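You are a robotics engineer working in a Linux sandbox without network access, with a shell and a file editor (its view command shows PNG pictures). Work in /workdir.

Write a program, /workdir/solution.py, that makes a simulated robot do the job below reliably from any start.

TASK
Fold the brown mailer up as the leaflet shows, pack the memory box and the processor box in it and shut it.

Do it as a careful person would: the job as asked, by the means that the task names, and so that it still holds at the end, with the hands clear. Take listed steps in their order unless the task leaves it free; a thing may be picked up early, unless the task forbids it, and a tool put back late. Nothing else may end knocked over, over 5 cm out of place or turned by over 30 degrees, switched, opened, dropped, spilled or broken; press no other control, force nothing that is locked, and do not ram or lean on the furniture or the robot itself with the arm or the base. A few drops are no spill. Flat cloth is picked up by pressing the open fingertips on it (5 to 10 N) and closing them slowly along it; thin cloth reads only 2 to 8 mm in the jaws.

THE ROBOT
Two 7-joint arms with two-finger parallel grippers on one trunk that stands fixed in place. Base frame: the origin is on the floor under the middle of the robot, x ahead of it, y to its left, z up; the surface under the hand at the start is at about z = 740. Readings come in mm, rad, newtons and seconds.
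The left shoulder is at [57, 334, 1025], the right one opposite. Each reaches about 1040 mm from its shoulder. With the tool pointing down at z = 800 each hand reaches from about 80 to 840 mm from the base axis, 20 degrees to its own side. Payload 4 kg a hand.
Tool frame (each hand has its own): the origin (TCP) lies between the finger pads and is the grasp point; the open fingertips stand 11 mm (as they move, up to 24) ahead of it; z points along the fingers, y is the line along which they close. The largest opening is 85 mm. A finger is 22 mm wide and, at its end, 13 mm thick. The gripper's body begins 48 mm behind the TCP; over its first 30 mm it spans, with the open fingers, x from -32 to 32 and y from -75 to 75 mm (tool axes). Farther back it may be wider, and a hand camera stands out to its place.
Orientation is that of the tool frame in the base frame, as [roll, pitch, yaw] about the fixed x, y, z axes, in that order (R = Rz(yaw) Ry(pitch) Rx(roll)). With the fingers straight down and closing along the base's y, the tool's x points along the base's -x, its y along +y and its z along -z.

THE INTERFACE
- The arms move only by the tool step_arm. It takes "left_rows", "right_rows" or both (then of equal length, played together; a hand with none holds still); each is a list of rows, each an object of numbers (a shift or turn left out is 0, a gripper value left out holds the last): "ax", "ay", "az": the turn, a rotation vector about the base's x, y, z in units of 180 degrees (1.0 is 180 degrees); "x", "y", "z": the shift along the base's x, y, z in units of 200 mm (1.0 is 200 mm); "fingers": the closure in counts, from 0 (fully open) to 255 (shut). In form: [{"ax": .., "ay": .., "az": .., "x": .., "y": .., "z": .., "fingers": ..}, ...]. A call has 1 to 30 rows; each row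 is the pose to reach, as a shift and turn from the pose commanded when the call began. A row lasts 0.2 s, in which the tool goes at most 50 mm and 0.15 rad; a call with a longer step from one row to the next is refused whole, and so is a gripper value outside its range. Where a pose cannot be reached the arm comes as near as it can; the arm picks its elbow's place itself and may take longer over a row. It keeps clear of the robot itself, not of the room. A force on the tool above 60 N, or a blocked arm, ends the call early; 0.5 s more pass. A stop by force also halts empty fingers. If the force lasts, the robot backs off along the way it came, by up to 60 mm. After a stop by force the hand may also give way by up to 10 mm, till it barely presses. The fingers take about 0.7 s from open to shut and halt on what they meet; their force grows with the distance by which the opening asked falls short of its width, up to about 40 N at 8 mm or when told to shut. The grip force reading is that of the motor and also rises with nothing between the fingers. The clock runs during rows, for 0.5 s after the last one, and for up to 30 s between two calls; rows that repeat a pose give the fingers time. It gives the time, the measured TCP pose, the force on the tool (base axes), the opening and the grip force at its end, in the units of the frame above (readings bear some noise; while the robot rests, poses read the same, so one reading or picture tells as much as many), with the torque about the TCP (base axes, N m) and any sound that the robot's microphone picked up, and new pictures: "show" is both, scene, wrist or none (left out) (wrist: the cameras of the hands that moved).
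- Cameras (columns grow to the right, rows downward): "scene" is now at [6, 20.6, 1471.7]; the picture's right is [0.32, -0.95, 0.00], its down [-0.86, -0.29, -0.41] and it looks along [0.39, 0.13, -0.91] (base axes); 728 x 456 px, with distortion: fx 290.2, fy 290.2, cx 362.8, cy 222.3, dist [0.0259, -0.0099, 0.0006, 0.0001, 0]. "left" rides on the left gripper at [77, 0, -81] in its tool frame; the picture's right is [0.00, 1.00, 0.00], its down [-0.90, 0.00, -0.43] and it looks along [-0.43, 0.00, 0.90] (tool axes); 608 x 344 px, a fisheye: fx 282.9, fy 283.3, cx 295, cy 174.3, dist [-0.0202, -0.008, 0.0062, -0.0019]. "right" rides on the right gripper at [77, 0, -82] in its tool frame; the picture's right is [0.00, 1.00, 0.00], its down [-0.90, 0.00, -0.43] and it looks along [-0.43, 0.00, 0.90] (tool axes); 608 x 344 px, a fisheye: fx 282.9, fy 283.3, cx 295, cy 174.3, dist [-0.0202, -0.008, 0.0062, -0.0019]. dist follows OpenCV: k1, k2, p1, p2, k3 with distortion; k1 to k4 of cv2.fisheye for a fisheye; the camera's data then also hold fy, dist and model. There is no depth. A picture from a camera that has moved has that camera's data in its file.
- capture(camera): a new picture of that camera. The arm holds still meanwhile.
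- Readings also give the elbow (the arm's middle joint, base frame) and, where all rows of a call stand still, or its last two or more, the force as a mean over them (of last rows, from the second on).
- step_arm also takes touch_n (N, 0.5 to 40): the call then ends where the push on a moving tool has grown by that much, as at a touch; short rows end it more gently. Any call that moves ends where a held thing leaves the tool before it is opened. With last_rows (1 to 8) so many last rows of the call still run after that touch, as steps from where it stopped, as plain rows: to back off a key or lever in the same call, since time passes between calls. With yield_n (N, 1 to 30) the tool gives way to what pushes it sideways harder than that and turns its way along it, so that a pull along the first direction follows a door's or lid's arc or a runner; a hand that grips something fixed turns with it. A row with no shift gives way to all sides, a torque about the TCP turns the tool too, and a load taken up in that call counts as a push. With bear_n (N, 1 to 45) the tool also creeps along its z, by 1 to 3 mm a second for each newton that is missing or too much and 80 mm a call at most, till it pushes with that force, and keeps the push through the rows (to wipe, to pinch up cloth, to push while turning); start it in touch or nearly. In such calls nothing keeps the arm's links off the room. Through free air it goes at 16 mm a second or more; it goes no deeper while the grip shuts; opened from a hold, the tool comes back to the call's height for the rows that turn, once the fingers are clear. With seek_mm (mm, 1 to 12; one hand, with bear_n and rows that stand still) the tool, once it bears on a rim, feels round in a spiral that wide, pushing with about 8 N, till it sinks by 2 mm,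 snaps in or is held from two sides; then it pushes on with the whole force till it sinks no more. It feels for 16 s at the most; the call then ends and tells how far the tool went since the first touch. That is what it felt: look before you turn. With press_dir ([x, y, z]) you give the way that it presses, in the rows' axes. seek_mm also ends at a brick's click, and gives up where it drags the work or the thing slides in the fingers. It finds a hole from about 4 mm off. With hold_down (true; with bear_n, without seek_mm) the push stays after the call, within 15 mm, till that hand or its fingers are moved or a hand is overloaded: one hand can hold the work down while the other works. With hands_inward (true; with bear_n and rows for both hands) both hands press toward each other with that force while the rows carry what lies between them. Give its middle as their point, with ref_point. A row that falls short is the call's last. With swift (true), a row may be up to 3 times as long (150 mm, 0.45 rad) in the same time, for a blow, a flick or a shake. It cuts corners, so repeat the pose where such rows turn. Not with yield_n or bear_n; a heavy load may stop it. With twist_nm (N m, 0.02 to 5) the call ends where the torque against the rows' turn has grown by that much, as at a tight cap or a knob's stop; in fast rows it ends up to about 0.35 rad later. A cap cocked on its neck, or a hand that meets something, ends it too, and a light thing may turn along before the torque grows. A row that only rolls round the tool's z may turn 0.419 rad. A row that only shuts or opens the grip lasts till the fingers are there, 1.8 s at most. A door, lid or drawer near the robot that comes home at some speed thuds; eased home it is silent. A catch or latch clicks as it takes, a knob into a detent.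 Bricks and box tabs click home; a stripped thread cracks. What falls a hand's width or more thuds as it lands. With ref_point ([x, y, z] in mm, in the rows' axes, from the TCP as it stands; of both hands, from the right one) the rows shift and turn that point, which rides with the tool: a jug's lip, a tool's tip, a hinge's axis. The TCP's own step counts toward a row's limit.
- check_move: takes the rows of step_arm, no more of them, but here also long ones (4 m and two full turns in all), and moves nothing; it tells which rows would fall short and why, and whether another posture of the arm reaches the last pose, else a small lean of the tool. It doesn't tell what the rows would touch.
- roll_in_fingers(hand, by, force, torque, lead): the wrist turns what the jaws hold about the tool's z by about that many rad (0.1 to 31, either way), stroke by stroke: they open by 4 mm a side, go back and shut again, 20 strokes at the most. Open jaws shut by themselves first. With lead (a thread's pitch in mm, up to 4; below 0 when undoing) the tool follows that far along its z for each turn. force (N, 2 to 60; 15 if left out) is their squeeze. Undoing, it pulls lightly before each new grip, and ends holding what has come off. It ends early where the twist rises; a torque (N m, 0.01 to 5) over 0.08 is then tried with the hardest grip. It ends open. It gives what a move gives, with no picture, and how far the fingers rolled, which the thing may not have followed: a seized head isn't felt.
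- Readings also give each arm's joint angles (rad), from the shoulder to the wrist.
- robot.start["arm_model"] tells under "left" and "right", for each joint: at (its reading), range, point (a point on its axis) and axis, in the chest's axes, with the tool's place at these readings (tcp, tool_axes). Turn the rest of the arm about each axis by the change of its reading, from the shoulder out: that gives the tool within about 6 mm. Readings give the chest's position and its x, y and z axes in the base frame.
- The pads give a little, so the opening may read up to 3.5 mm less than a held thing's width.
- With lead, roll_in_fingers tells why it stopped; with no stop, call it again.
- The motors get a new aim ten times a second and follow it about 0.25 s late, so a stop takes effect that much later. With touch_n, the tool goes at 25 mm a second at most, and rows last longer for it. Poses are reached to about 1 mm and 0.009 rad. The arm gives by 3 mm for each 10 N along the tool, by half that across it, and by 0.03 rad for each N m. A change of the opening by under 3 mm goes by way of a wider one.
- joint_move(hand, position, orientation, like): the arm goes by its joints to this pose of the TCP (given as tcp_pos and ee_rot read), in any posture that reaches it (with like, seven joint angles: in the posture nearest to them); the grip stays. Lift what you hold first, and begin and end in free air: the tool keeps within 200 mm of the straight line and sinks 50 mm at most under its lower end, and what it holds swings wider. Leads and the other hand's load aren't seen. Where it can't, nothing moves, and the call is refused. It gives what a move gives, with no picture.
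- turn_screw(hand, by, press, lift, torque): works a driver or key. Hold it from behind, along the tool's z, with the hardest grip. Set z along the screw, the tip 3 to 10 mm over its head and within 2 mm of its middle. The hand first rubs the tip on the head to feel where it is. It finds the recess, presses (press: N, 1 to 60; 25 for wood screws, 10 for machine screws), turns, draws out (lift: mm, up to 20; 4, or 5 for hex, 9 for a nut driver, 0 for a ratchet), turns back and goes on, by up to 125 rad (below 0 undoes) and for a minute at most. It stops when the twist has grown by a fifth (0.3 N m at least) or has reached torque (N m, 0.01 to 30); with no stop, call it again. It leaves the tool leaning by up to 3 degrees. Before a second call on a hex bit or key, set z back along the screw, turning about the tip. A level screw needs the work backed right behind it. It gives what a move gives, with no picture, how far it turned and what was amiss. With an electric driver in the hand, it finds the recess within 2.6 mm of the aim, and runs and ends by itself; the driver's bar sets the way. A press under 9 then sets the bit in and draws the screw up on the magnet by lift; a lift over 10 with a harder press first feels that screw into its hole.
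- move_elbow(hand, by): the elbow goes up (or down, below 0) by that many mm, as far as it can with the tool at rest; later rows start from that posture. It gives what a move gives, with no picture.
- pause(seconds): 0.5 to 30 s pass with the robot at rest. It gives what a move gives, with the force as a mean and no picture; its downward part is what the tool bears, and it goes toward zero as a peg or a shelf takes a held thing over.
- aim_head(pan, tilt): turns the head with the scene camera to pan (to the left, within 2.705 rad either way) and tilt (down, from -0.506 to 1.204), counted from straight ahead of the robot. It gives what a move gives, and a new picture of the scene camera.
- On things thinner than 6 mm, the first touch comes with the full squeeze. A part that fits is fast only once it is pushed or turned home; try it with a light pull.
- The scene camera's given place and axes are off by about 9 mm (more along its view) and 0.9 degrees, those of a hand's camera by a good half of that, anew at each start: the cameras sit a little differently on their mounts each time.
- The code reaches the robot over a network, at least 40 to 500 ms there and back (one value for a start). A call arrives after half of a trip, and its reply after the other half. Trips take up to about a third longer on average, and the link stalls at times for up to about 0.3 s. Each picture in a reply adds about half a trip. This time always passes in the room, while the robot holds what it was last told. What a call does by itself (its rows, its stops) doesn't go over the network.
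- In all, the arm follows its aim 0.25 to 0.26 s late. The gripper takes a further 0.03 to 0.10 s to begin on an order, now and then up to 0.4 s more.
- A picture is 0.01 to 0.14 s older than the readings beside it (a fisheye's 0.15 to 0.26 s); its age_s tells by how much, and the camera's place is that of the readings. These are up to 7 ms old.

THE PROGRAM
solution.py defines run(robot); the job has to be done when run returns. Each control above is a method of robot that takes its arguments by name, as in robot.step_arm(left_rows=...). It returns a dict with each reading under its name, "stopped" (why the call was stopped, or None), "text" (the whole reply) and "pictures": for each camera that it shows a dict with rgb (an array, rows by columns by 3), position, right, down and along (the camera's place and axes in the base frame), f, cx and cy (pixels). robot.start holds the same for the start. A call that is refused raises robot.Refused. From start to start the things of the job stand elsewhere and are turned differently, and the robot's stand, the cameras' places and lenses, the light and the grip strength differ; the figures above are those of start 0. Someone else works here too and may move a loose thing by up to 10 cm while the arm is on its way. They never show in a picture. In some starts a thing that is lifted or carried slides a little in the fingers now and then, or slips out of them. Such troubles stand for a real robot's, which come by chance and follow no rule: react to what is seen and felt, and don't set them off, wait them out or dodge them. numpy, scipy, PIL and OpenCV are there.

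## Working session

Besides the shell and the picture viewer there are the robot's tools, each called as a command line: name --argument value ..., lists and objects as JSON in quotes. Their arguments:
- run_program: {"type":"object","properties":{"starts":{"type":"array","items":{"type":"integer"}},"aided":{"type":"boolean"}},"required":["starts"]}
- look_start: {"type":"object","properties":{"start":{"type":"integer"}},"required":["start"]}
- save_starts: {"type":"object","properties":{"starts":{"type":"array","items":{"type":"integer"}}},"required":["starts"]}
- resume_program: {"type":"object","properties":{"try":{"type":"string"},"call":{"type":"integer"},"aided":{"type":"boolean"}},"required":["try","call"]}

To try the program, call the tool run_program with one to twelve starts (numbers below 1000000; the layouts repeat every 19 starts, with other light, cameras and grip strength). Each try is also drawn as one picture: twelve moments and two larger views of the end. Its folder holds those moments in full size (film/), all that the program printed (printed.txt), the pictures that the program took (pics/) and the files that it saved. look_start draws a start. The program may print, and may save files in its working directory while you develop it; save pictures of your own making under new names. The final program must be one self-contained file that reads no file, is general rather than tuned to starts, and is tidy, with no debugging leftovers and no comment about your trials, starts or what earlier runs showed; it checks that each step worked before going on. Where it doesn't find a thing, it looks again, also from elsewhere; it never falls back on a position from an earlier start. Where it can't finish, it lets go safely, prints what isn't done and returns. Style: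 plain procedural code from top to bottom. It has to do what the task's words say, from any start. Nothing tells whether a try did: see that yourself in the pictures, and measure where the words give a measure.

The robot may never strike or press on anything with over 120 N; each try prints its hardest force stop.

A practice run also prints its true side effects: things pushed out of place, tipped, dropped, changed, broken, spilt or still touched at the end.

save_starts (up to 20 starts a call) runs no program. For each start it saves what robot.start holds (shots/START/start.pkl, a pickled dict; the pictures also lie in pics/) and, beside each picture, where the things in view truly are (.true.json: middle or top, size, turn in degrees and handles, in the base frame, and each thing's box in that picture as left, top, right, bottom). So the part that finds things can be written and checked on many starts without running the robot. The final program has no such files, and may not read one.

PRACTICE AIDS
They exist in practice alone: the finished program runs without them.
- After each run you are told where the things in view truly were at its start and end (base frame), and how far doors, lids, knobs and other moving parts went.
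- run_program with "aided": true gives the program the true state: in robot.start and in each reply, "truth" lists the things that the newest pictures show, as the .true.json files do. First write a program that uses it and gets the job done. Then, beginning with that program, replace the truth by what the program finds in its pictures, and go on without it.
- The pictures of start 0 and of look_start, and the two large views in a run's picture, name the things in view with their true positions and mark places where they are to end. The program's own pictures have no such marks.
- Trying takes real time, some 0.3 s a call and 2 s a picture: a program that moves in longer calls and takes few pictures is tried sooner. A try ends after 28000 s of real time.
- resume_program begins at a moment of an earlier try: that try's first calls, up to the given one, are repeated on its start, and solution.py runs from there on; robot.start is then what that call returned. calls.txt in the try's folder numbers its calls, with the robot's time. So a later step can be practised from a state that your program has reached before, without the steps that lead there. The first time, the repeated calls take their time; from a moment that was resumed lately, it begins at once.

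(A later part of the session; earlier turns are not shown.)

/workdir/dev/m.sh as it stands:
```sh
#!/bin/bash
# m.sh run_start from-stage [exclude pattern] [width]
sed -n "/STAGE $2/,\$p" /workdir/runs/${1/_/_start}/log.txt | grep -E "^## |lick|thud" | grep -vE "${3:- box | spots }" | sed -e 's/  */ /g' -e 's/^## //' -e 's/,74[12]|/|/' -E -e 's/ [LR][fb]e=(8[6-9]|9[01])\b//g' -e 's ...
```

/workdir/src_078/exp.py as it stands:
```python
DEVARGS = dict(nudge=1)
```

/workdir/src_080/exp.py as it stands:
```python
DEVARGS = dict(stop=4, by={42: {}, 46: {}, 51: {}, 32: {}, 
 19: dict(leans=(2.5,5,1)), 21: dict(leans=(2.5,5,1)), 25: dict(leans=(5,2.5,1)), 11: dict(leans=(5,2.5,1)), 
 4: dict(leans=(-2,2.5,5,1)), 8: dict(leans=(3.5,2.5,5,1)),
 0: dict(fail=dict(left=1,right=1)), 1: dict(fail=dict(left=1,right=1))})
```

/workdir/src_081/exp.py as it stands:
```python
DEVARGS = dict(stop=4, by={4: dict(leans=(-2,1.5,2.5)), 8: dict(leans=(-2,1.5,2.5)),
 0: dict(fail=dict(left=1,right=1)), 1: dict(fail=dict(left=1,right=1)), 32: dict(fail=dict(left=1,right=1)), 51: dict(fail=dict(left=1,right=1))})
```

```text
truly, at the end (base frame, mm): brown mailer middle [432.0, -130.0, 741.0], turned -97.0 degrees; memory box middle [585.0, 131.0, 748.0], turned -120.0 degrees; brown mailer inside top [436.0, -131.0, 742.0], turned -97.0 degrees; processor box middle [467.0, 187.0, 748.0], turned 117.0 degrees; brown mailer right wall top middle [422.0, -213.0, 797.0], turned to 97.2 degrees (shut 90.0, open 0.0); brown mailer right inner wall middle [422.0, -211.0, 769.0], turned to 83.2 degrees (shut 90.0, open 0.0); brown mailer right outer wall middle [422.0, -215.0, 769.0], turned to 90.4 degrees (shut 90.0, open 0.0); brown mailer right front ear middle [391.0, -209.0, 769.0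], turned to 90.0 degrees (shut 90.0, open 0.0); brown mailer right back ear middle [450.0, -217.0, 767.0], turned to 90.0 degrees (shut 90.0, open 0.0); brown mailer right lid wing middle [465.0, -233.0, 848.0], turned to 0.2 degrees (shut 90.0, open 0.0); brown mailer left lid wing middle [490.0, -39.0, 848.0], turned to -1.4 degrees (shut 90.0, open 0.0); brown mailer front wall middle [379.0, -124.0, 768.0], turned to 85.4 degrees (shut 90.0, open 0.0); brown mailer lid middle [477.0, -136.0, 847.0], turned to 4.3 degrees (shut 90.0, open 0.0); brown mailer back wall middle [482.0, -137.0, 769.0], turned to 91.0 degrees (shut 90.0, open 0.0); brown mailer left wall top middle [443.0, -47.0, 797.0], turned to 95.4 degrees (shut 90.0, open 0.0); brown mailer left outer wall middle [443.0, -45.0, 769.0], turned to 89.6 degrees (shut 90.0, open 0.0)
truly, parts that move: brown mailer left outer wall turns from 90 (shut) to 0 (open) degrees: -0 at the start, -2.5 to 90.6 on the way, 89.6 at the end; brown mailer left wall top turns from 90 (shut) to 0 (open) degrees: -0 at the start, -0.2 to 96.9 on the way, 95.4 at the end; brown mailer left back ear turns from 90 (shut) to 0 (open) degrees: 0 at the start, -16.8 to 155.9 on the way, 89.6 at the end; brown mailer left inner wall turns from 90 (shut) to 0 (open) degrees: -0 at the start, -0 to 135.3 on the way, 83.9 at the end; brown mailer left front ear turns from 90 (shut) to 0 (open) degrees: -0 at the start, -27.5 to 171.6 on the way, 89.8 at the end; brown mailer back wall turns from 90 (shut) to 0 (open) degrees: -0 at the start, -0.1 to 148.1 on the way, 91 at the end; brown mailer front wall turns from 90 (shut) to 0 (open) degrees: 0 at the start, 0 to 152.7 on the way, 85.4 at the end; brown mailer left lid wing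 turns from 90 (shut) to 0 (open) degrees: 0 at the start, -1.5 to 0.2 on the way, -1.4 at the end
The mailer is folded, packed and shut.

start 0: the program ran to its end; ended at 845 s after 464 calls; force stops 1, the hardest at 60 N; side effects: none; picture: runs/082_start0/film.png
truly, at the start (base frame, mm): brown mailer middle [383.0, -87.0, 741.0], turned -55.0 degrees; memory box middle [308.0, 270.0, 748.0], turned -96.0 degrees; brown mailer inside top [386.0, -84.0, 742.0], turned -55.0 degrees; processor box middle [418.0, 173.0, 748.0], turned 90.0 degrees; brown mailer right back ear middle [507.0, -128.0, 741.0], turned to 0.0 degrees (shut 90.0, open 0.0); brown mailer right wall top middle [466.0, -204.0, 741.0], turned to -0.0 degrees (shut 90.0, open 0.0); brown mailer right inner wall middle [483.0, -228.0, 741.0], turned to -0.0 degrees (shut 90.0, open 0.0); brown mailer right outer wall middle [448.0, -180.0, 741.0], turned to -0.0 degrees (shut 90.0, open 0.0); brown mailer right lid wing middle [568.0, -75.0, 741.0], turned to 0.0 degrees (shut 90.0, open 0.0); brown mailer right front ear middle [380.0, -217.0, 741.0], turned to -0.0 degrees (shut 90.0, open 0.0); brown mailer back wall middle [447.0, -41.0, 741.0], turned to -0.0 degrees (shut 90.0, open 0.0); brown mailer lid middle [511.0, 4.0, 741.0], turned to -0.0 degrees (shut 90.0, open 0.0); brown mailer front wall middle [318.0, -132.0, 741.0], turned to 0.0 degrees (shut 90.0, open 0.0); key switch middle [439.0, 424.0, 756.0], turned -90.0 degrees; rubber stamp middle [635.0, 265.0, 779.0], turned -100.0 degrees; key switch middle [395.0, 424.0, 756.0], turned -90.0 degrees
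truly, at the end (base frame, mm): brown mailer middle [427.0, -143.0, 741.0], turned -96.0 degrees; memory box middle [308.0, 270.0, 748.0], turned -96.0 degrees; brown mailer inside top [431.0, -143.0, 742.0], turned -96.0 degrees; processor box middle [418.0, 173.0, 748.0], turned 90.0 degrees; brown mailer left lid wing middle [492.0, -52.0, 848.0], turned to 0.1 degrees (shut 90.0, open 0.0); brown mailer right lid wing middle [470.0, -247.0, 848.0], turned to 0.1 degrees (shut 90.0, open 0.0); brown mailer tuck flap middle [488.0, -150.0, 920.0], turned to -19.4 degrees (shut 90.0, open 0.0); brown mailer lid middle [481.0, -149.0, 847.0], turned to 5.8 degrees (shut 90.0, open 0.0); brown mailer right wall top middle [418.0, -226.0, 797.0], turned to 96.9 degrees (shut 90.0, open 0.0); brown mailer left inner wall middle [444.0, 4.0, 793.0], turned to 32.1 degrees (shut 90.0, open 0.0); brown mailer left front ear middle [406.0, -53.0, 769.0], turned to 80.7 degrees (shut 90.0, open 0.0); brown mailer right outer wall middle [418.0, -229.0, 769.0], turned to 89.5 degrees (shut 90.0, open 0.0); brown mailer left back ear middle [467.0, -63.0, 769.0], turned to 87.7 degrees (shut 90.0, open 0.0); brown mailer right inner wall middle [418.0, -224.0, 769.0], turned to 83.5 degrees (shut 90.0, open 0.0); brown mailer right front ear middle [387.0, -223.0, 769.0], turned to 89.4 degrees (shut 90.0, open 0.0); brown mailer right back ear middle [449.0, -230.0, 769.0], turned to 89.4 degrees (shut 90.0, open 0.0)
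truly, parts that move: brown mailer right back ear turns from 90 (shut) to 0 (open) degrees: 0 at the start, -6.2 to 149.9 on the way, 89.4 at the end; brown mailer right wall top turns from 90 (shut) to 0 (open) degrees: -0 at the start, -0.3 to 97.8 on the way, 96.9 at the end; brown mailer right inner wall turns from 90 (shut) to 0 (open) degrees: -0 at the start, -7.2 to 129.4 on the way, 83.5 at the end; brown mailer right outer wall turns from 90 (shut) to 0 (open) degrees: -0 at the start, -0.2 to 90.5 on the way, 89.5 at the end; brown mailer right lid wing turns from 90 (shut) to 0 (open) degrees: 0 at the start, 0 to 0.2 on the way, 0.1 at the end; brown mailer right front ear turns from 90 (shut) to 0 (open) degrees: -0 at the start, -25.4 to 149.6 on the way, 89.4 at the end; brown mailer back wall turns from 90 (shut) to 0 (open) degrees: -0 at the start, -0 to 148.5 on the way, 85.3 at the end; brown mailer lid turns from 90 (shut) to 0 (open) degrees: -0 at the start, -0.1 to 20.6 on the way, 5.8 at the end
Stopped: the left inner wall is not in the box. Not done: the side walls.

start 1: the program ran to its end; ended at 696 s after 344 calls; force stops 0; side effects: none; picture: runs/082_start1/film.png
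truly, at the start (base frame, mm): brown mailer middle [359.0, -205.0, 741.0], turned -64.0 degrees; memory box middle [288.0, 150.0, 748.0], turned -11.0 degrees; brown mailer inside top [363.0, -203.0, 742.0], turned -64.0 degrees; processor box middle [358.0, 28.0, 748.0], turned -179.0 degrees; rubber stamp middle [635.0, 115.0, 779.0], turned -100.0 degrees; key switch middle [439.0, 274.0, 756.0], turned -90.0 degrees; key switch middle [395.0, 274.0, 756.0], turned -90.0 degrees; brown mailer left lid wing middle [458.0, -47.0, 741.0], turned to 0.0 degrees (shut 90.0, open 0.0); brown mailer right wall top middle [423.0, -335.0, 741.0], turned to -0.0 degrees (shut 90.0, open 0.0); key switch middle [439.0, 316.0, 756.0], turned -90.0 degrees; brown mailer right outer wall middle [409.0, -308.0, 741.0], turned to -0.0 degrees (shut 90.0, open 0.0); brown mailer right inner wall middle [436.0, -361.0, 741.0], turned to -0.0 degrees (shut 90.0, open 0.0); brown mailer right back ear middle [475.0, -266.0, 741.0], turned to 0.0 degrees (shut 90.0, open 0.0); key switch middle [351.0, 274.0, 756.0], turned -90.0 degrees; key switch middle [395.0, 316.0, 756.0], turned -90.0 degrees; brown mailer right front ear middle [336.0, -334.0, 741.0], turned to -0.0 degrees (shut 90.0, open 0.0)
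truly, at the end (base frame, mm): brown mailer middle [408.0, -146.0, 741.0], turned -92.0 degrees; memory box middle [288.0, 150.0, 748.0], turned -11.0 degrees; brown mailer inside top [412.0, -146.0, 742.0], turned -92.0 degrees; processor box middle [537.0, 148.0, 748.0], turned -179.0 degrees; brown mailer right lid wing middle [457.0, -246.0, 848.0], turned to 0.1 degrees (shut 90.0, open 0.0); brown mailer tuck flap middle [464.0, -148.0, 920.0], turned to -18.5 degrees (shut 90.0, open 0.0); brown mailer right inner wall middle [404.0, -279.0, 805.0], turned to 33.3 degrees (shut 90.0, open 0.0); brown mailer lid middle [460.0, -148.0, 847.0], turned to 6.9 degrees (shut 90.0, open 0.0); brown mailer left lid wing middle [463.0, -50.0, 848.0], turned to 0.1 degrees (shut 90.0, open 0.0); brown mailer right front ear middle [375.0, -230.0, 768.0], turned to 86.8 degrees (shut 90.0, open 0.0); brown mailer right wall top middle [404.0, -279.0, 776.0], turned to 23.2 degrees (shut 90.0, open 0.0); brown mailer right back ear middle [436.0, -231.0, 769.0], turned to 87.3 degrees (shut 90.0, open 0.0); brown mailer right outer wall middle [405.0, -255.0, 757.0], turned to 35.6 degrees (shut 90.0, open 0.0); brown mailer left inner wall middle [414.0, 28.0, 743.0], turned to 0.9 degrees (shut 90.0, open 0.0); brown mailer front wall middle [356.0, -144.0, 769.0], turned to 87.0 degrees (shut 90.0, open 0.0); brown mailer left wall top middle [413.0, -2.0, 741.0], turned to 2.9 degrees (shut 90.0, open 0.0)
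truly, parts that move: brown mailer left lid wing turns from 90 (shut) to 0 (open) degrees: 0 at the start, 0 to 0.2 on the way, 0.1 at the end; brown mailer right wall top turns from 90 (shut) to 0 (open) degrees: -0 at the start, -0.3 to 56.6 on the way, 23.2 at the end; brown mailer right outer wall turns from 90 (shut) to 0 (open) degrees: -0 at the start, -0.2 to 90.6 on the way, 35.6 at the end; brown mailer right inner wall turns from 90 (shut) to 0 (open) degrees: -0 at the start, -7.2 to 129.4 on the way, 33.3 at the end; brown mailer right back ear turns from 90 (shut) to 0 (open) degrees: 0 at the start, -1.2 to 146.9 on the way, 87.3 at the end; brown mailer right front ear turns from 90 (shut) to 0 (open) degrees: -0 at the start, -23.5 to 146.4 on the way, 86.8 at the end; brown mailer back wall turns from 90 (shut) to 0 (open) degrees: -0 at the start, -0 to 146.9 on the way, 83.8 at the end; brown mailer front wall turns from 90 (shut) to 0 (open) degrees: 0 at the start, 0 to 150.9 on the way, 87 at the end
Stopped: the right inner wall did not go down. Not done: the side walls.

start 32: the program ran to its end; ended at 717 s after 333 calls; force stops 0; side effects: none; picture: runs/082_start32/film.png
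truly, at the start (base frame, mm): brown mailer middle [407.0, -89.0, 741.0], turned -58.0 degrees; memory box middle [374.0, 217.0, 748.0], turned -75.0 degrees; brown mailer inside top [410.0, -87.0, 742.0], turned -58.0 degrees; processor box middle [492.0, 137.0, 750.0], turned 166.0 degrees; rubber stamp middle [635.0, 265.0, 779.0], turned -100.0 degrees; brown mailer right inner wall middle [499.0, -236.0, 741.0], turned to -0.0 degrees (shut 90.0, open 0.0); brown mailer right wall top middle [484.0, -211.0, 741.0], turned to -0.0 degrees (shut 90.0, open 0.0); key switch middle [439.0, 424.0, 756.0], turned -90.0 degrees; brown mailer right outer wall middle [467.0, -185.0, 741.0], turned to -0.0 degrees (shut 90.0, open 0.0); brown mailer left lid wing middle [488.0, 78.0, 741.0], turned to -0.0 degrees (shut 90.0, open 0.0); key switch middle [395.0, 424.0, 756.0], turned -90.0 degrees; brown mailer right back ear middle [528.0, -137.0, 741.0], turned to 0.0 degrees (shut 90.0, open 0.0); brown mailer right front ear middle [398.0, -220.0, 741.0], turned to -0.0 degrees (shut 90.0, open 0.0); key switch middle [351.0, 424.0, 756.0], turned -90.0 degrees; key switch middle [439.0, 466.0, 756.0], turned -90.0 degrees; key switch middle [395.0, 466.0, 756.0], turned -90.0 degrees
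truly, at the end (base frame, mm): brown mailer middle [416.0, -137.0, 741.0], turned -90.0 degrees; memory box middle [374.0, 217.0, 748.0], turned -75.0 degrees; brown mailer inside top [420.0, -137.0, 742.0], turned -90.0 degrees; processor box middle [504.0, 196.0, 748.0], turned 166.0 degrees; brown mailer right lid wing middle [468.0, -236.0, 848.0], turned to 0.1 degrees (shut 90.0, open 0.0); brown mailer tuck flap middle [474.0, -138.0, 920.0], turned to -20.7 degrees (shut 90.0, open 0.0); brown mailer right inner wall middle [415.0, -259.0, 810.0], turned to 37.5 degrees (shut 90.0, open 0.0); brown mailer lid middle [468.0, -138.0, 847.0], turned to 6.0 degrees (shut 90.0, open 0.0); brown mailer left lid wing middle [469.0, -39.0, 848.0], turned to 0.1 degrees (shut 90.0, open 0.0); brown mailer right wall top middle [415.0, -265.0, 782.0], turned to 24.6 degrees (shut 90.0, open 0.0); brown mailer right front ear middle [385.0, -221.0, 769.0], turned to 89.1 degrees (shut 90.0, open 0.0); brown mailer right back ear middle [446.0, -223.0, 769.0], turned to 85.8 degrees (shut 90.0, open 0.0); brown mailer right outer wall middle [415.0, -244.0, 760.0], turned to 43.0 degrees (shut 90.0, open 0.0); brown mailer front wall middle [363.0, -137.0, 769.0], turned to 86.8 degrees (shut 90.0, open 0.0); brown mailer left inner wall middle [417.0, 37.0, 742.0], turned to 0.8 degrees (shut 90.0, open 0.0); brown mailer left front ear middle [386.0, -52.0, 769.0], turned to 86.7 degrees (shut 90.0, open 0.0)
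truly, parts that move: brown mailer right inner wall turns from 90 (shut) to 0 (open) degrees: -0 at the start, -8.6 to 128.7 on the way, 37.5 at the end; brown mailer right wall top turns from 90 (shut) to 0 (open) degrees: -0 at the start, -0.3 to 54.6 on the way, 24.6 at the end; brown mailer right outer wall turns from 90 (shut) to 0 (open) degrees: -0 at the start, -0.2 to 90.6 on the way, 43 at the end; brown mailer left lid wing turns from 90 (shut) to 0 (open) degrees: -0 at the start, -0 to 0.2 on the way, 0.1 at the end; brown mailer right back ear turns from 90 (shut) to 0 (open) degrees: 0 at the start, -4.5 to 144.9 on the way, 85.8 at the end; brown mailer right front ear turns from 90 (shut) to 0 (open) degrees: -0 at the start, -25 to 149.5 on the way, 89.1 at the end; brown mailer back wall turns from 90 (shut) to 0 (open) degrees: -0 at the start, -0 to 148 on the way, 84.7 at the end; brown mailer front wall turns from 90 (shut) to 0 (open) degrees: -0 at the start, -0.2 to 151.4 on the way, 86.8 at the end
Stopped: the right inner wall did not go down. Not done: the side walls.

start 6: the program ran to its end; ended at 750 s after 320 calls; force stops 0; side effects: none; picture: runs/082_start6/film.png
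truly, at the start (base frame, mm): brown mailer middle [384.0, -249.0, 741.0], turned -125.0 degrees; memory box middle [255.0, 42.0, 748.0], turned 73.0 degrees; brown mailer inside top [387.0, -252.0, 742.0], turned -125.0 degrees; processor box middle [402.0, 45.0, 748.0], turned 69.0 degrees; brown mailer right lid wing middle [458.0, -420.0, 741.0], turned to 0.0 degrees (shut 90.0, open 0.0); brown mailer tuck flap middle [574.0, -381.0, 741.0], turned to -0.0 degrees (shut 90.0, open 0.0); brown mailer left front ear middle [380.0, -119.0, 741.0], turned to -0.0 degrees (shut 90.0, open 0.0); stapler arm middle [759.0, -445.0, 781.0], turned to -0.0 degrees (shut 0.0, open 9.0); brown mailer lid middle [513.0, -339.0, 741.0], turned to -0.0 degrees (shut 90.0, open 0.0); brown mailer left inner wall middle [483.0, -106.0, 741.0], turned to -0.0 degrees (shut 90.0, open 0.0); brown mailer left wall top middle [466.0, -131.0, 741.0], turned to -0.0 degrees (shut 90.0, open 0.0); stapler middle [760.0, -445.0, 756.0], turned 175.0 degrees; brown mailer left outer wall middle [449.0, -156.0, 741.0], turned to 0.0 degrees (shut 90.0, open 0.0); brown mailer right back ear middle [387.0, -380.0, 741.0], turned to 0.0 degrees (shut 90.0, open 0.0); brown mailer front wall middle [319.0, -205.0, 741.0], turned to 0.0 degrees (shut 90.0, open 0.0); brown mailer back wall middle [449.0, -294.0, 741.0], turned to 0.0 degrees (shut 90.0, open 0.0)
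truly, at the end (base frame, mm): brown mailer middle [413.0, -131.0, 741.0], turned -96.0 degrees; memory box middle [295.0, 171.0, 748.0], turned 73.0 degrees; brown mailer inside top [417.0, -132.0, 742.0], turned -96.0 degrees; processor box middle [538.0, 132.0, 748.0], turned 69.0 degrees; brown mailer right lid wing middle [452.0, -235.0, 848.0], turned to 0.1 degrees (shut 90.0, open 0.0); brown mailer tuck flap middle [467.0, -137.0, 920.0], turned to -22.2 degrees (shut 90.0, open 0.0); brown mailer right inner wall middle [400.0, -255.0, 809.0], turned to 35.0 degrees (shut 90.0, open 0.0); brown mailer lid middle [463.0, -137.0, 847.0], turned to 7.4 degrees (shut 90.0, open 0.0); brown mailer left lid wing middle [474.0, -39.0, 848.0], turned to 0.0 degrees (shut 90.0, open 0.0); brown mailer right wall top middle [399.0, -260.0, 780.0], turned to 24.7 degrees (shut 90.0, open 0.0); brown mailer right front ear middle [374.0, -212.0, 769.0], turned to 87.5 degrees (shut 90.0, open 0.0); brown mailer right back ear middle [434.0, -219.0, 769.0], turned to 86.4 degrees (shut 90.0, open 0.0); brown mailer right outer wall middle [401.0, -238.0, 760.0], turned to 41.2 degrees (shut 90.0, open 0.0); brown mailer front wall middle [361.0, -126.0, 769.0], turned to 86.8 degrees (shut 90.0, open 0.0); brown mailer left inner wall middle [433.0, 41.0, 742.0], turned to 0.8 degrees (shut 90.0, open 0.0); brown mailer left wall top middle [429.0, 12.0, 741.0], turned to 1.3 degrees (shut 90.0, open 0.0)
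truly, parts that move: brown mailer right lid wing turns from 90 (shut) to 0 (open) degrees: 0 at the start, 0 to 0.2 on the way, 0.1 at the end; brown mailer tuck flap turns from 90 (shut) to 0 (open) degrees: -0 at the start, -79.5 to 103.4 on the way, -22.2 at the end; brown mailer left front ear turns from 90 (shut) to 0 (open) degrees: -0 at the start, -27.6 to 155.2 on the way, 91.7 at the end; stapler arm turns from 0 (shut) to 9 (open) degrees: -0 at the start, -0 to -0 on the way, -0 at the end; brown mailer lid turns from 90 (shut) to 0 (open) degrees: -0 at the start, -0 to 23.4 on the way, 7.4 at the end; brown mailer left inner wall turns from 90 (shut) to 0 (open) degrees: -0 at the start, -0 to 1.2 on the way, 0.8 at the end; brown mailer left wall top turns from 90 (shut) to 0 (open) degrees: -0 at the start, -0.2 to 2.5 on the way, 1.3 at the end; brown mailer left outer wall turns from 90 (shut) to 0 (open) degrees: 0 at the start, -0.6 to 1.1 on the way, -0 at the end
Stopped: the right inner wall did not go down. Not done: the side walls.
```

```bash
cd /workdir; f() { sed -E 's/\([0-9,|-]+\) //; s/Lid=[0-9]+ //; s/[LR]\[[^]]*3[0-9]\.[0-9 ]?\] //; s/[LR]\[[^]]*2[7-9]\.[0-9 ]?\] //'; }; for s in 25 4 2 3 5 7; do echo "=== $s"; bash dev/m.sh 082_$s 2 'arc|SEEN|raised|ear over|top held|heard|STAGE|ledge|pushed|squared' 150 | f; done;  for s in 0 1 32; do echo "=== $s"; bash dev/m.sh 082_$s 2 'arc|SEEN|raised|ear over|top held|heard|STAGE' 150 | f | head -26; done
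```

```text
=== 25
[239] stood F=81 B=79 Lbe=84 Row=58 Rwt=12 Riw=80
[241] laid F=81 B=79 Lbe=84 Rwt=11 Riw=87
[261] pressed True L[-1.1 -0.8 7.6] R[-0.4 -3.2 23.1] F=85 Lfe=80 Lbe=76 Rwt=88 Riw=92
[301] stood Low=57 Lwt=14 Liw=76
[303] laid Lwt=13
[313] pressed True L[ 1.5 -2.5 11. ] F=85 Lwt=89 Liw=91
=== 4
[222] stood F=80 B=80 Lfe=101 Row=56 Rwt=12 Riw=80
[224] laid F=80 B=80 Lfe=101 Rwt=11 Riw=87
[244] pressed True L[ 1. -0.8 5.6] R[-1.8 -4.6 23.7] F=83 Lfe=101 Lbe=79 Rwt=89 Riw=92
[283] stood Lfe=101 Lbe=93 Low=57 Lwt=12 Liw=80
[285] laid Lfe=101 Lbe=93 Low=86 Lwt=10 Liw=90
[296] pressed True L[ 0.9 -2.5 10.6] F=87 Lwt=89 Liw=91
=== 2
[203] stood F=81 B=80 Lbe=85 Row=60 Rwt=12 Riw=73
[205] laid F=81 B=80 Lbe=85 Rwt=11
[224] pressed True L[-2.3 -0.8 7.2] R[-2.1 -1.8 9.3] F=86 Lfe=76 Lbe=77 Rwt=90 Riw=90
[263] stood Low=57 Lwt=12 Liw=77
[265] laid Lwt=10 Liw=87
[275] pressed True L[ 1.1 -3. 11. ] F=86 Lwt=90 Liw=91
=== 3
[244] stood R[ 0.4 -0.1 2.6] F=80 B=80 Row=55 Rwt=12
[246] laid F=80 B=80 Rwt=10 Riw=87
[266] pressed True L[-1.5 0.1 7.1] R[-1.8 -2.2 21.8] F=91 Lfe=70 Lbe=80
[305] stood Low=60 Lwt=15 Liw=69
[307] laid Lwt=14 Liw=86
[317] pressed True L[ 0.8 -4. 11.6] F=91 Lwt=90 Liw=91
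=== 5
[233] stood F=81 B=81 Rbe=85 Row=56 Rwt=14 Riw=74
[235] laid F=81 B=80 Rwt=13 Riw=86
[253] pressed True L[-1.4 0.8 9.1] R[-4.7 -1.6 10.3] F=86 Lfe=80 Lbe=74 Rwt=88 Riw=92
[292] stood Low=59 Lwt=13 Liw=78
[294] laid Lwt=11 Liw=89
[306] pressed True L[ 1.9 -2.1 11. ] F=86 Lwt=90 Liw=90
=== 7
[205] stood F=81 B=79 Lfe=102 Lbe=77 Row=58 Rwt=12 Riw=75
[207] laid R[-0. 1.9 1.8] F=81 B=79 Lfe=102 Lbe=77 Rwt=11 Riw=85
[226] pressed True L[-0. 0.4 2.5] R[-2. -4. 19.4] F=83 Lfe=102 Lbe=66 Rwt=88 Riw=92
[265] stood Lfe=102 Lbe=93 Low=60 Lwt=15 Liw=72
[267] laid Lfe=102 Lbe=93 Lwt=14
[278] pressed True L[ 3.4 -1.8 8.4] F=85 Lwt=88 Liw=92
=== 0
[222] stood F=81 B=80 Row=56 Rwt=12 Riw=79
[224] laid F=81 B=80 Rwt=11 Riw=86
[231] pushed 72.0 0 R[-4.6 1.7 -0.2] F=81 B=80 Rwt=50 Riw=127
[234] TROUBLE test R[-1.7 -0.9 7.1] F=81 B=81 Rwt=53 Riw=126
[245] flat Rwt=7 Riw=-7
[259] stood F=81 B=80 Row=57 Rwt=34 Riw=60
[261] laid F=81 B=80 Rbe=94 Row=69 Rwt=37 Riw=74
[266] TROUBLE the right inner wall did not go down R[-1.9 0. 2.6] F=81 Rbe=124 Row=81 Rwt=30 Riw=80
[280] stood F=81 B=85 Row=62 Rwt=30 Riw=51
[282] laid F=81 B=85 Row=77 Rwt=35 Riw=69
[287] TROUBLE the right inner wall did not go down R[-1.2 -0.4 4.3] F=84 Rfe=111 Row=79 Rwt=29
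[301] stood F=84 B=85 Row=65 Rwt=30 Riw=52
[303] laid F=84 B=85 Row=88 Rwt=34 Riw=63
[311] pushed 73.5 1.5 R[-5.6 0.2 0. ] F=85 Rwt=53 Riw=127
[316] ledge R[-4.1 -2.4 10.8] F=85 B=85 Rwt=88 Riw=92
[317] pressed True R[-4.1 -2.4 10.8] F=85 B=85 Rwt=88 Riw=92
[343] stood Low=58 Lwt=12 Liw=77
[345] laid Lwt=11 Liw=86
[350] pushed 73.5 0 L[ 5.3 0.1 -0.1] F=85 Lwt=51 Liw=128
[354] TROUBLE test L[ 2.1 -2.6 7.3] F=85 Lwt=56 Liw=124
[368] flat F=85 Lwt=5 Liw=-5
[376] stood Low=53 Lwt=32 Liw=65
[378] laid F=85 Low=23
[386] pushed 78.0 1.5 Lfe=83 Low=23 Lwt=20 Liw=32
[387] TROUBLE the left inner wall is not in the box Lfe=83 Low=23 Lwt=20 Liw=32
[401] stood Lfe=84 Low=55 Lwt=31 Liw=64
=== 1
[227] stood F=82 B=80 Row=57 Rwt=12 Riw=80
[229] laid F=82 B=80 Rwt=10 Riw=90
[236] pushed 72.0 0 R[-4.6 -0.1 0.4] F=82 B=81 Rwt=52 Riw=126
[240] TROUBLE test R[-2. -1.2 9.8] F=82 B=81 Rwt=57 Riw=123
[251] flat Lwt=3 Rwt=7 Riw=-7
[265] stood F=82 B=81 Row=55 Rwt=34 Riw=59
[267] laid R[-1.1 1.1 3.7] F=82 B=81 Row=65 Rwt=34 Riw=78
[272] TROUBLE the right inner wall did not go down R[-1.2 -0.5 2.7] F=84 Lwt=3 Rbe=109 Row=74 Rwt=31 Riw=81
[286] stood F=84 B=84 Row=61 Rwt=34 Riw=57
[288] laid F=84 B=84 Row=65 Rwt=38 Riw=75
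[299] pushed 78.0 1.5 F=84 Lwt=3 Rfe=81 Rbe=85 Row=30 Rwt=23 Riw=31
[300] TROUBLE the right inner wall is not in the box F=84 Lwt=3 Rfe=81 Rbe=85 Row=30 Rwt=23 Riw=31
[314] stood F=84 B=84 Rfe=84 Rbe=85 Row=59 Rwt=34 Riw=58
[316] laid R[-1.2 -0. 2.4] F=84 B=83 Row=66 Rwt=37 Riw=76
[321] TROUBLE the right inner wall did not go down F=87 B=87 Lwt=3 Row=32
[335] stood F=87 B=84 Row=61 Rwt=32 Riw=54
[337] laid F=87 B=84 Row=73 Rwt=37 Riw=74
=== 32
[224] stood F=81 B=80 Lbe=85 Row=57 Rwt=12 Riw=80
[226] laid F=81 B=80 Lbe=85 Rwt=10 Riw=87
[233] pushed 72.0 0 R[-6.4 -0.3 0.2] F=81 B=81 Lbe=85 Rwt=53 Riw=126
[236] TROUBLE test R[-6.2 -1.6 7. ] F=81 B=81 Lbe=85 Rwt=55 Riw=125
[247] flat Lbe=85 Rwt=9 Riw=-9
[261] stood F=81 B=81 Lbe=85 Row=56 Rwt=35 Riw=56
[263] laid F=81 B=81 Lbe=85 Rbe=93 Row=67 Rwt=39 Riw=73
[268] TROUBLE the right inner wall did not go down R[-1.6 -0.3 2.7] F=84 Lbe=85 Rbe=118 Row=78 Rwt=32 Riw=79
[282] stood F=84 B=84 Lbe=85 Row=62 Rwt=34 Riw=53
[284] laid F=84 B=84 Lbe=85 Row=81 Rwt=38 Riw=67
[289] TROUBLE the right inner wall did not go down R[-1.3 -0.6 3.1] F=84 Lbe=85 Rbe=104 Row=81 Rwt=29 Riw=86
[303] stood F=84 B=85 Lbe=85 Row=63 Rwt=31 Riw=51
[305] laid F=84 B=85 Lbe=85 Row=80 Rwt=36 Riw=67
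[310] TROUBLE the right inner wall did not go down R[-1.5 0.4 2.9] F=87 Lbe=85 Rfe=108 Row=82 Rwt=30 Riw=85
[324] stood F=87 B=85 Lbe=85 Row=64 Rwt=30 Riw=49
[326] laid F=87 B=85 Lbe=85 Row=81 Rwt=35 Riw=68
```

```bash
cd /workdir; cat dev/final.sh; cat src/exp.py; wc -l src/*.py; ls runs | tail -15
```

```text
#!/bin/bash
# builds the final program into $1 (default solution.py)
cd /workdir/src && cat [0-9]_*.py | grep -v '#dev$' > ../${1:-solution.py} && python3 -m py_compile ../${1:-solution.py} && grep -nE "DEV|mark\(|seen\(|save\(|dev" ../${1:-solution.py}
DEVARGS = dict(stop=4, by={s: dict(fail=dict(left=1,right=1)) for s in (0, 1, 32, 51, 44, 6)})
  304 src/1_motion.py
  276 src/2_see.py
  213 src/3_boxes.py
  388 src/4_fold.py
  125 src/5_close.py
   60 src/6_run.py
    1 src/exp.py
  110 src/shim.py
 1477 total
081_start4
081_start42
081_start46
081_start51
081_start8
082_start0
082_start1
082_start2
082_start25
082_start3
082_start32
082_start4
082_start5
082_start6
082_start7
```

```bash
cd /workdir; cat src/1_motion.py
```

```text
"""Folds the brown mailer, packs the memory box and the processor box into it and shuts it.

Places on the mailer are given as (u, v, w) in mm: u along its length, v from the middle of the
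floor toward the lid, w up from the table. The blank is first turned so that u points to the
robot's right and v away from the robot. Angles are in degrees.
"""
import re
from contextlib import suppress
from types import SimpleNamespace

import cv2
import numpy as np
from scipy.spatial import KDTree
from scipy.spatial.transform import Rotation

HANDS = ('left', 'right')
SIDE = {'left': -1, 'right': 1}
OTHER = {'left': 'right', 'right': 'left'}
U, V, UP = np.eye(3)

# Points of the shut fingertip in the tool frame: its middle, its edge on the camera's side, its other edge.
TIP = np.array([0, 0, 23.9])
NOSE = np.array([11, 0, 23.9])
HEEL = np.array([-11, 0, 23.9])
SHUT = 255

HEAD = -0.1, 1.08      # pan and tilt for a view of the whole table
PIVOT = 41 * V         # the middle of the flat blank
SWEEP = 228            # how far the blank reaches from there

now = SimpleNamespace()


class Trouble(Exception):
    """A step did not work."""


def expect(condition, otherwise):
    if not condition:
        raise Trouble(otherwise)


# ---------------------------------------------------------------- geometry

def vec(*values):
    return np.array(values, float)


def sin(angle):
    return np.sin(np.radians(angle))


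def cos(angle):
    return np.cos(np.radians(angle))


def length(v):
    return float(np.linalg.norm(v))


def wrap(angle, period=360):
    return (angle + period / 2) % period - period / 2


def turn(rotvec):
    return Rotation.from_rotvec(rotvec).as_matrix()


def turn_between(a, b):
    return Rotation.from_matrix(b @ a.T).as_rotvec()


def yawed(angle):
    return turn(UP * np.radians(angle))


def axes(along, camera):
    """Tool axes with the fingers along one direction and the camera toward another."""
    z = along / length(along)
    x = camera - z * (camera @ z)
    x = x / length(x)
    return np.c_[x, np.cross(z, x), z]


def leaning(lean_u, lean_v, camera):
    """Tool axes with the wrist leaning over from the upright toward u and v."""
    lean = np.hypot(lean_u, lean_v)
    return axes(-vec(lean_u, lean_v, 0) * sin(lean) / max(lean, 1e-9) - UP * cos(lean), camera)


def outward(hand, lean, lean_v=0):
    """Tool axes leaning to the hand's own side, with the camera toward the other side."""
    return leaning(SIDE[hand] * lean, lean_v, -SIDE[hand] * U)


def closure(gap):
    return float(np.interp(gap, [0, 20, 46.7, 55.2, 65.1, 75.1, 85.3], [245, 195, 111, 90, 60, 30, 0]))


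def tip_reach(gap):
    return float(np.interp(gap, [0, 20, 36, 57, 70, 85], [23.9, 23.2, 21.5, 18.2, 15.3, 10.8]))


def to_base(points, place=None):
    x, y, yaw = now.place if place is None else place
    return np.asarray(points, float) @ yawed(yaw).T + vec(x, y, now.table)


def to_mailer(points, place=None):
    x, y, yaw = now.place if place is None else place
    return (np.asarray(points, float) - vec(x, y, now.table)) @ yawed(yaw)


def at(point, tool, corner=TIP, fingers=None, place=None):
    """The waypoint that puts a point of the tool on a place, with both place and axes in the mailer's frame."""
    tool = yawed((now.place if place is None else place)[2]) @ tool
    return to_base(point, place) - tool @ corner, tool, fingers


def wrist(hand, waypoint):
    """From the shoulder to the wrist."""
    return waypoint[0] - 310 * waypoint[1][:, 2] - vec(57, -334 * SIDE[hand], 1025)


# ---------------------------------------------------------------- moving

def pose(hand):
    return vec(*now.reply[hand + '_tcp_pos']), Rotation.from_euler('xyz', now.reply[hand + '_ee_rot']).as_matrix()


def force(hand):
    """The force on the tool in the mailer's axes."""
    return vec(*now.reply[hand + '_contact_force']) @ yawed(now.place[2])


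def gap(hand):
    return now.reply[hand + '_finger_gap']


def fingertip(hand, corner=TIP):
    position, tool = pose(hand)
    return to_mailer(position + tool @ corner)


def tilt_and_heading(hand, tool):
    """Splits tool axes into a tilt and a heading that keeps the wrist away from its stop."""
    axis = np.cross(-UP, tool[:, 2])
    tilt = axis / max(length(axis), 1e-9) * np.arctan2(length(axis), -tool[2, 2])
    x = turn(tilt).T @ tool[:, 0]
    middle = 55 * SIDE[hand]
    return tilt, wrap(np.degrees(np.arctan2(x[1], x[0])) - middle) + middle


def between(hand, start, end, step):
    """Poses from one waypoint to the next, at most step mm and one row's turn apart."""
    shift, whole = end[0] - start[0], turn_between(start[1], end[1])
    (tilt0, heading0), (tilt1, heading1) = tilt_and_heading(hand, start[1]), tilt_and_heading(hand, end[1])
    count = int(max(length(shift) / step, length(whole) / 0.14)) + 1
    while True:
        parts = np.linspace(0, 1, count + 1)
        if length(whole) > 0.3:
            tools = [turn(tilt0 + (tilt1 - tilt0) * t) @ yawed(heading0 + (heading1 - heading0) * t) @ axes(-UP, U)
                     for t in parts]
        else:
            tools = [turn(whole * t) @ start[1] for t in parts]
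        if max(length(turn_between(a, b)) for a, b in zip(tools, tools[1:])) < 0.145:
            return [(start[0] + shift * t, tool, end[2]) for t, tool in zip(parts[1:], tools[1:])]
        count += 1


def route(hand, waypoints, step=45):
    path = [now.aim[hand]]
    for waypoint in waypoints:
        path += between(hand, path[-1], waypoint, step)
    return path[1:]


def as_row(start, waypoint):
    values = np.r_[(waypoint[0] - start[0]) / 200, turn_between(start[1], waypoint[1]) / np.pi]
    row = dict(zip(('x', 'y', 'z', 'ax', 'ay', 'az'), map(float, values)))
    if waypoint[2] is not None:
        row['fingers'] = float(waypoint[2])
    return row


def trust_readings(hand):
    now.aim[hand] = pose(hand) + (None,)


def play(paths, **options):
    """Runs one list of poses per hand, a pose to a row. Returns why it was stopped, or None."""
    total = max(len(path) for path in paths.values())
    paths = {hand: path + path[-1:] * (total - len(path)) for hand, path in paths.items()}
    done = 0
    while done < total:
        count = min(30, total - done)
        for hand, path in paths.items():
            count = next((k for k in range(count) if length(turn_between(now.aim[hand][1], path[done + k][1])) > 2.8), count)
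        rows = {hand + '_rows': [as_row(now.aim[hand], waypoint) for waypoint in path[done:done + count]]
                for hand, path in paths.items()}
        now.reply = now.robot.step_arm(**rows, **options)
        done += count
        now.clicked = now.clicked or 'click' in now.reply['text']
        fell_short = 'out of reach' in now.reply['text'] or 'kept clear' in now.reply['text']
        for hand in HANDS:
            if now.reply['stopped'] or (hand in paths and (fell_short or 'bear_n' in options)):
                trust_readings(hand)
            elif hand in paths:
                now.aim[hand] = paths[hand][done - 1][:2] + (None,)
        if fell_short:
            raise Trouble('an arm could not reach its place')
        if now.reply['stopped'] and 'left the tool' in now.reply['stopped']:
            done += int(re.search(r'in row (\d+)', now.reply['text'])[1]) - 1 - count
            return play({hand: route(hand, path[done:], 25) for hand, path in paths.items()}, **options)
        if now.reply['stopped']:
            return now.reply['stopped']
    for hand, path in paths.items():
        if total > 1 and length(path[-1][0] - path[-2][0]) < 2 and length(force(hand)) < 1.8 and not options:
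            (aim, aim_tool, _), (position, tool) = now.aim[hand], pose(hand)
            now.aim[hand] = aim + 0.7 * (position - aim), turn(0.5 * turn_between(aim_tool, tool)) @ aim_tool, None
    return None


def move(hand, waypoints, step=10, rest=2, **options):
    path = route(hand, waypoints, step)
    stopped = play({hand: path + path[-1:] * rest}, **options)
    if stopped and 'touch_n' not in options:
        raise Trouble('the %s hand was stopped: %s' % (hand, stopped))
    return stopped


def shifted(hand, shift, fingers=None):
    """The present aim, shifted along the mailer's axes."""
    position, tool, _ = now.aim[hand]
    return position + yawed(now.place[2]) @ shift, tool, fingers


def raised(waypoint, by):
    return waypoint[0] + UP * by, waypoint[1], waypoint[2]


def grip(hand, fingers, rows=1):
    return play({hand: [shifted(hand, vec(0, 0, 0), fingers)] * rows})


def wait(seconds):
    now.reply = now.robot.pause(seconds=seconds)


def over(hand, waypoint, height):
    """The way up to a height, across, and gently down to a waypoint."""
    level = max(now.table + height + TIP[2], waypoint[0][2] + 12)
    start = now.aim[hand]
    for passed in between(hand, start, waypoint, 20):
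        arm = wrist(hand, passed)
        if length(arm[:2]) < 275:
            level = max(level, passed[0][2] - arm[2] + np.sqrt(275 ** 2 - length(arm[:2]) ** 2))
    stops = [raised(start, level - start[0][2])] if start[0][2] < level - 5 else []
    stops += [raised(waypoint, level - waypoint[0][2]), raised(waypoint, 12)]
    return route(hand, stops) + [raised(waypoint, by) for by in (5, 1.5, 0)]


def come_down(hand, waypoint, height=90):
    let_up(hand)
    expect(not play({hand: over(hand, waypoint, height)}), 'the %s hand met something on its way' % hand)


def hold(hand, point, lean, newtons, height=90):
    """Presses the fingertip's lower edge on a place and leaves it pressing."""
    come_down(hand, at(vec(*point) + 4 * UP, outward(hand, lean), HEEL, SHUT), height)
    now.holding.add(hand)
    play({hand: [now.aim[hand]] * 7}, bear_n=newtons, hold_down=True, press_dir=[0, 0, -1])
    expect(force(hand)[2] > 0.6 * newtons, 'the %s hand could not hold the mailer down' % hand)


def let_up(hand, by=55):
    """Ends a hold, if the hand has one."""
    if hand in now.holding:
        now.holding.remove(hand)
        play({hand: [raised(now.aim[hand], by * part) for part in (0.3, 0.6, 0.85, 0.96, 1, 1)]})
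        trust_readings(hand)


def let_go():
    """Sets down or releases what the hands hold, and lifts them clear."""
    for hand in sorted(HANDS, key=lambda name: name in now.holding):
        let_up(hand)
        trust_readings(hand)
        if gap(hand) > 1 and now.reply[hand + '_grip_force'] > 8:
            if gap(hand) > 35 and pose(hand)[1][2, 2] < -0.95:
                move(hand, [shifted(hand, -UP * (fingertip(hand)[2] - 2))], 5, 0, touch_n=4)
            grip(hand, closure(max(gap(hand) + 14, 36)))
        back = -85 * pose(hand)[1][:, 2] @ yawed(now.place[2])
        play({hand: route(hand, [shifted(hand, back), shifted(hand, back + UP * max(150 - fingertip(hand)[2] - back[2], 0))], 20)})


def stand_by(hand):
    """Takes a hand that is in free air out to its side, into a posture that is good for the work."""
    position, tool = vec(340, -430 * SIDE[hand], 1000), axes(-UP, V * SIDE[hand])
    now.reply = now.robot.joint_move(hand=hand, position=position.tolist(),
                                     orientation=Rotation.from_matrix(tool).as_euler('xyz').tolist(),
                                     like=[-1.0, 0.06, -0.7, 1.97, 0.05, 1.12, 1.85])
    now.aim[hand] = position, tool, None
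    trust_readings(hand)
```

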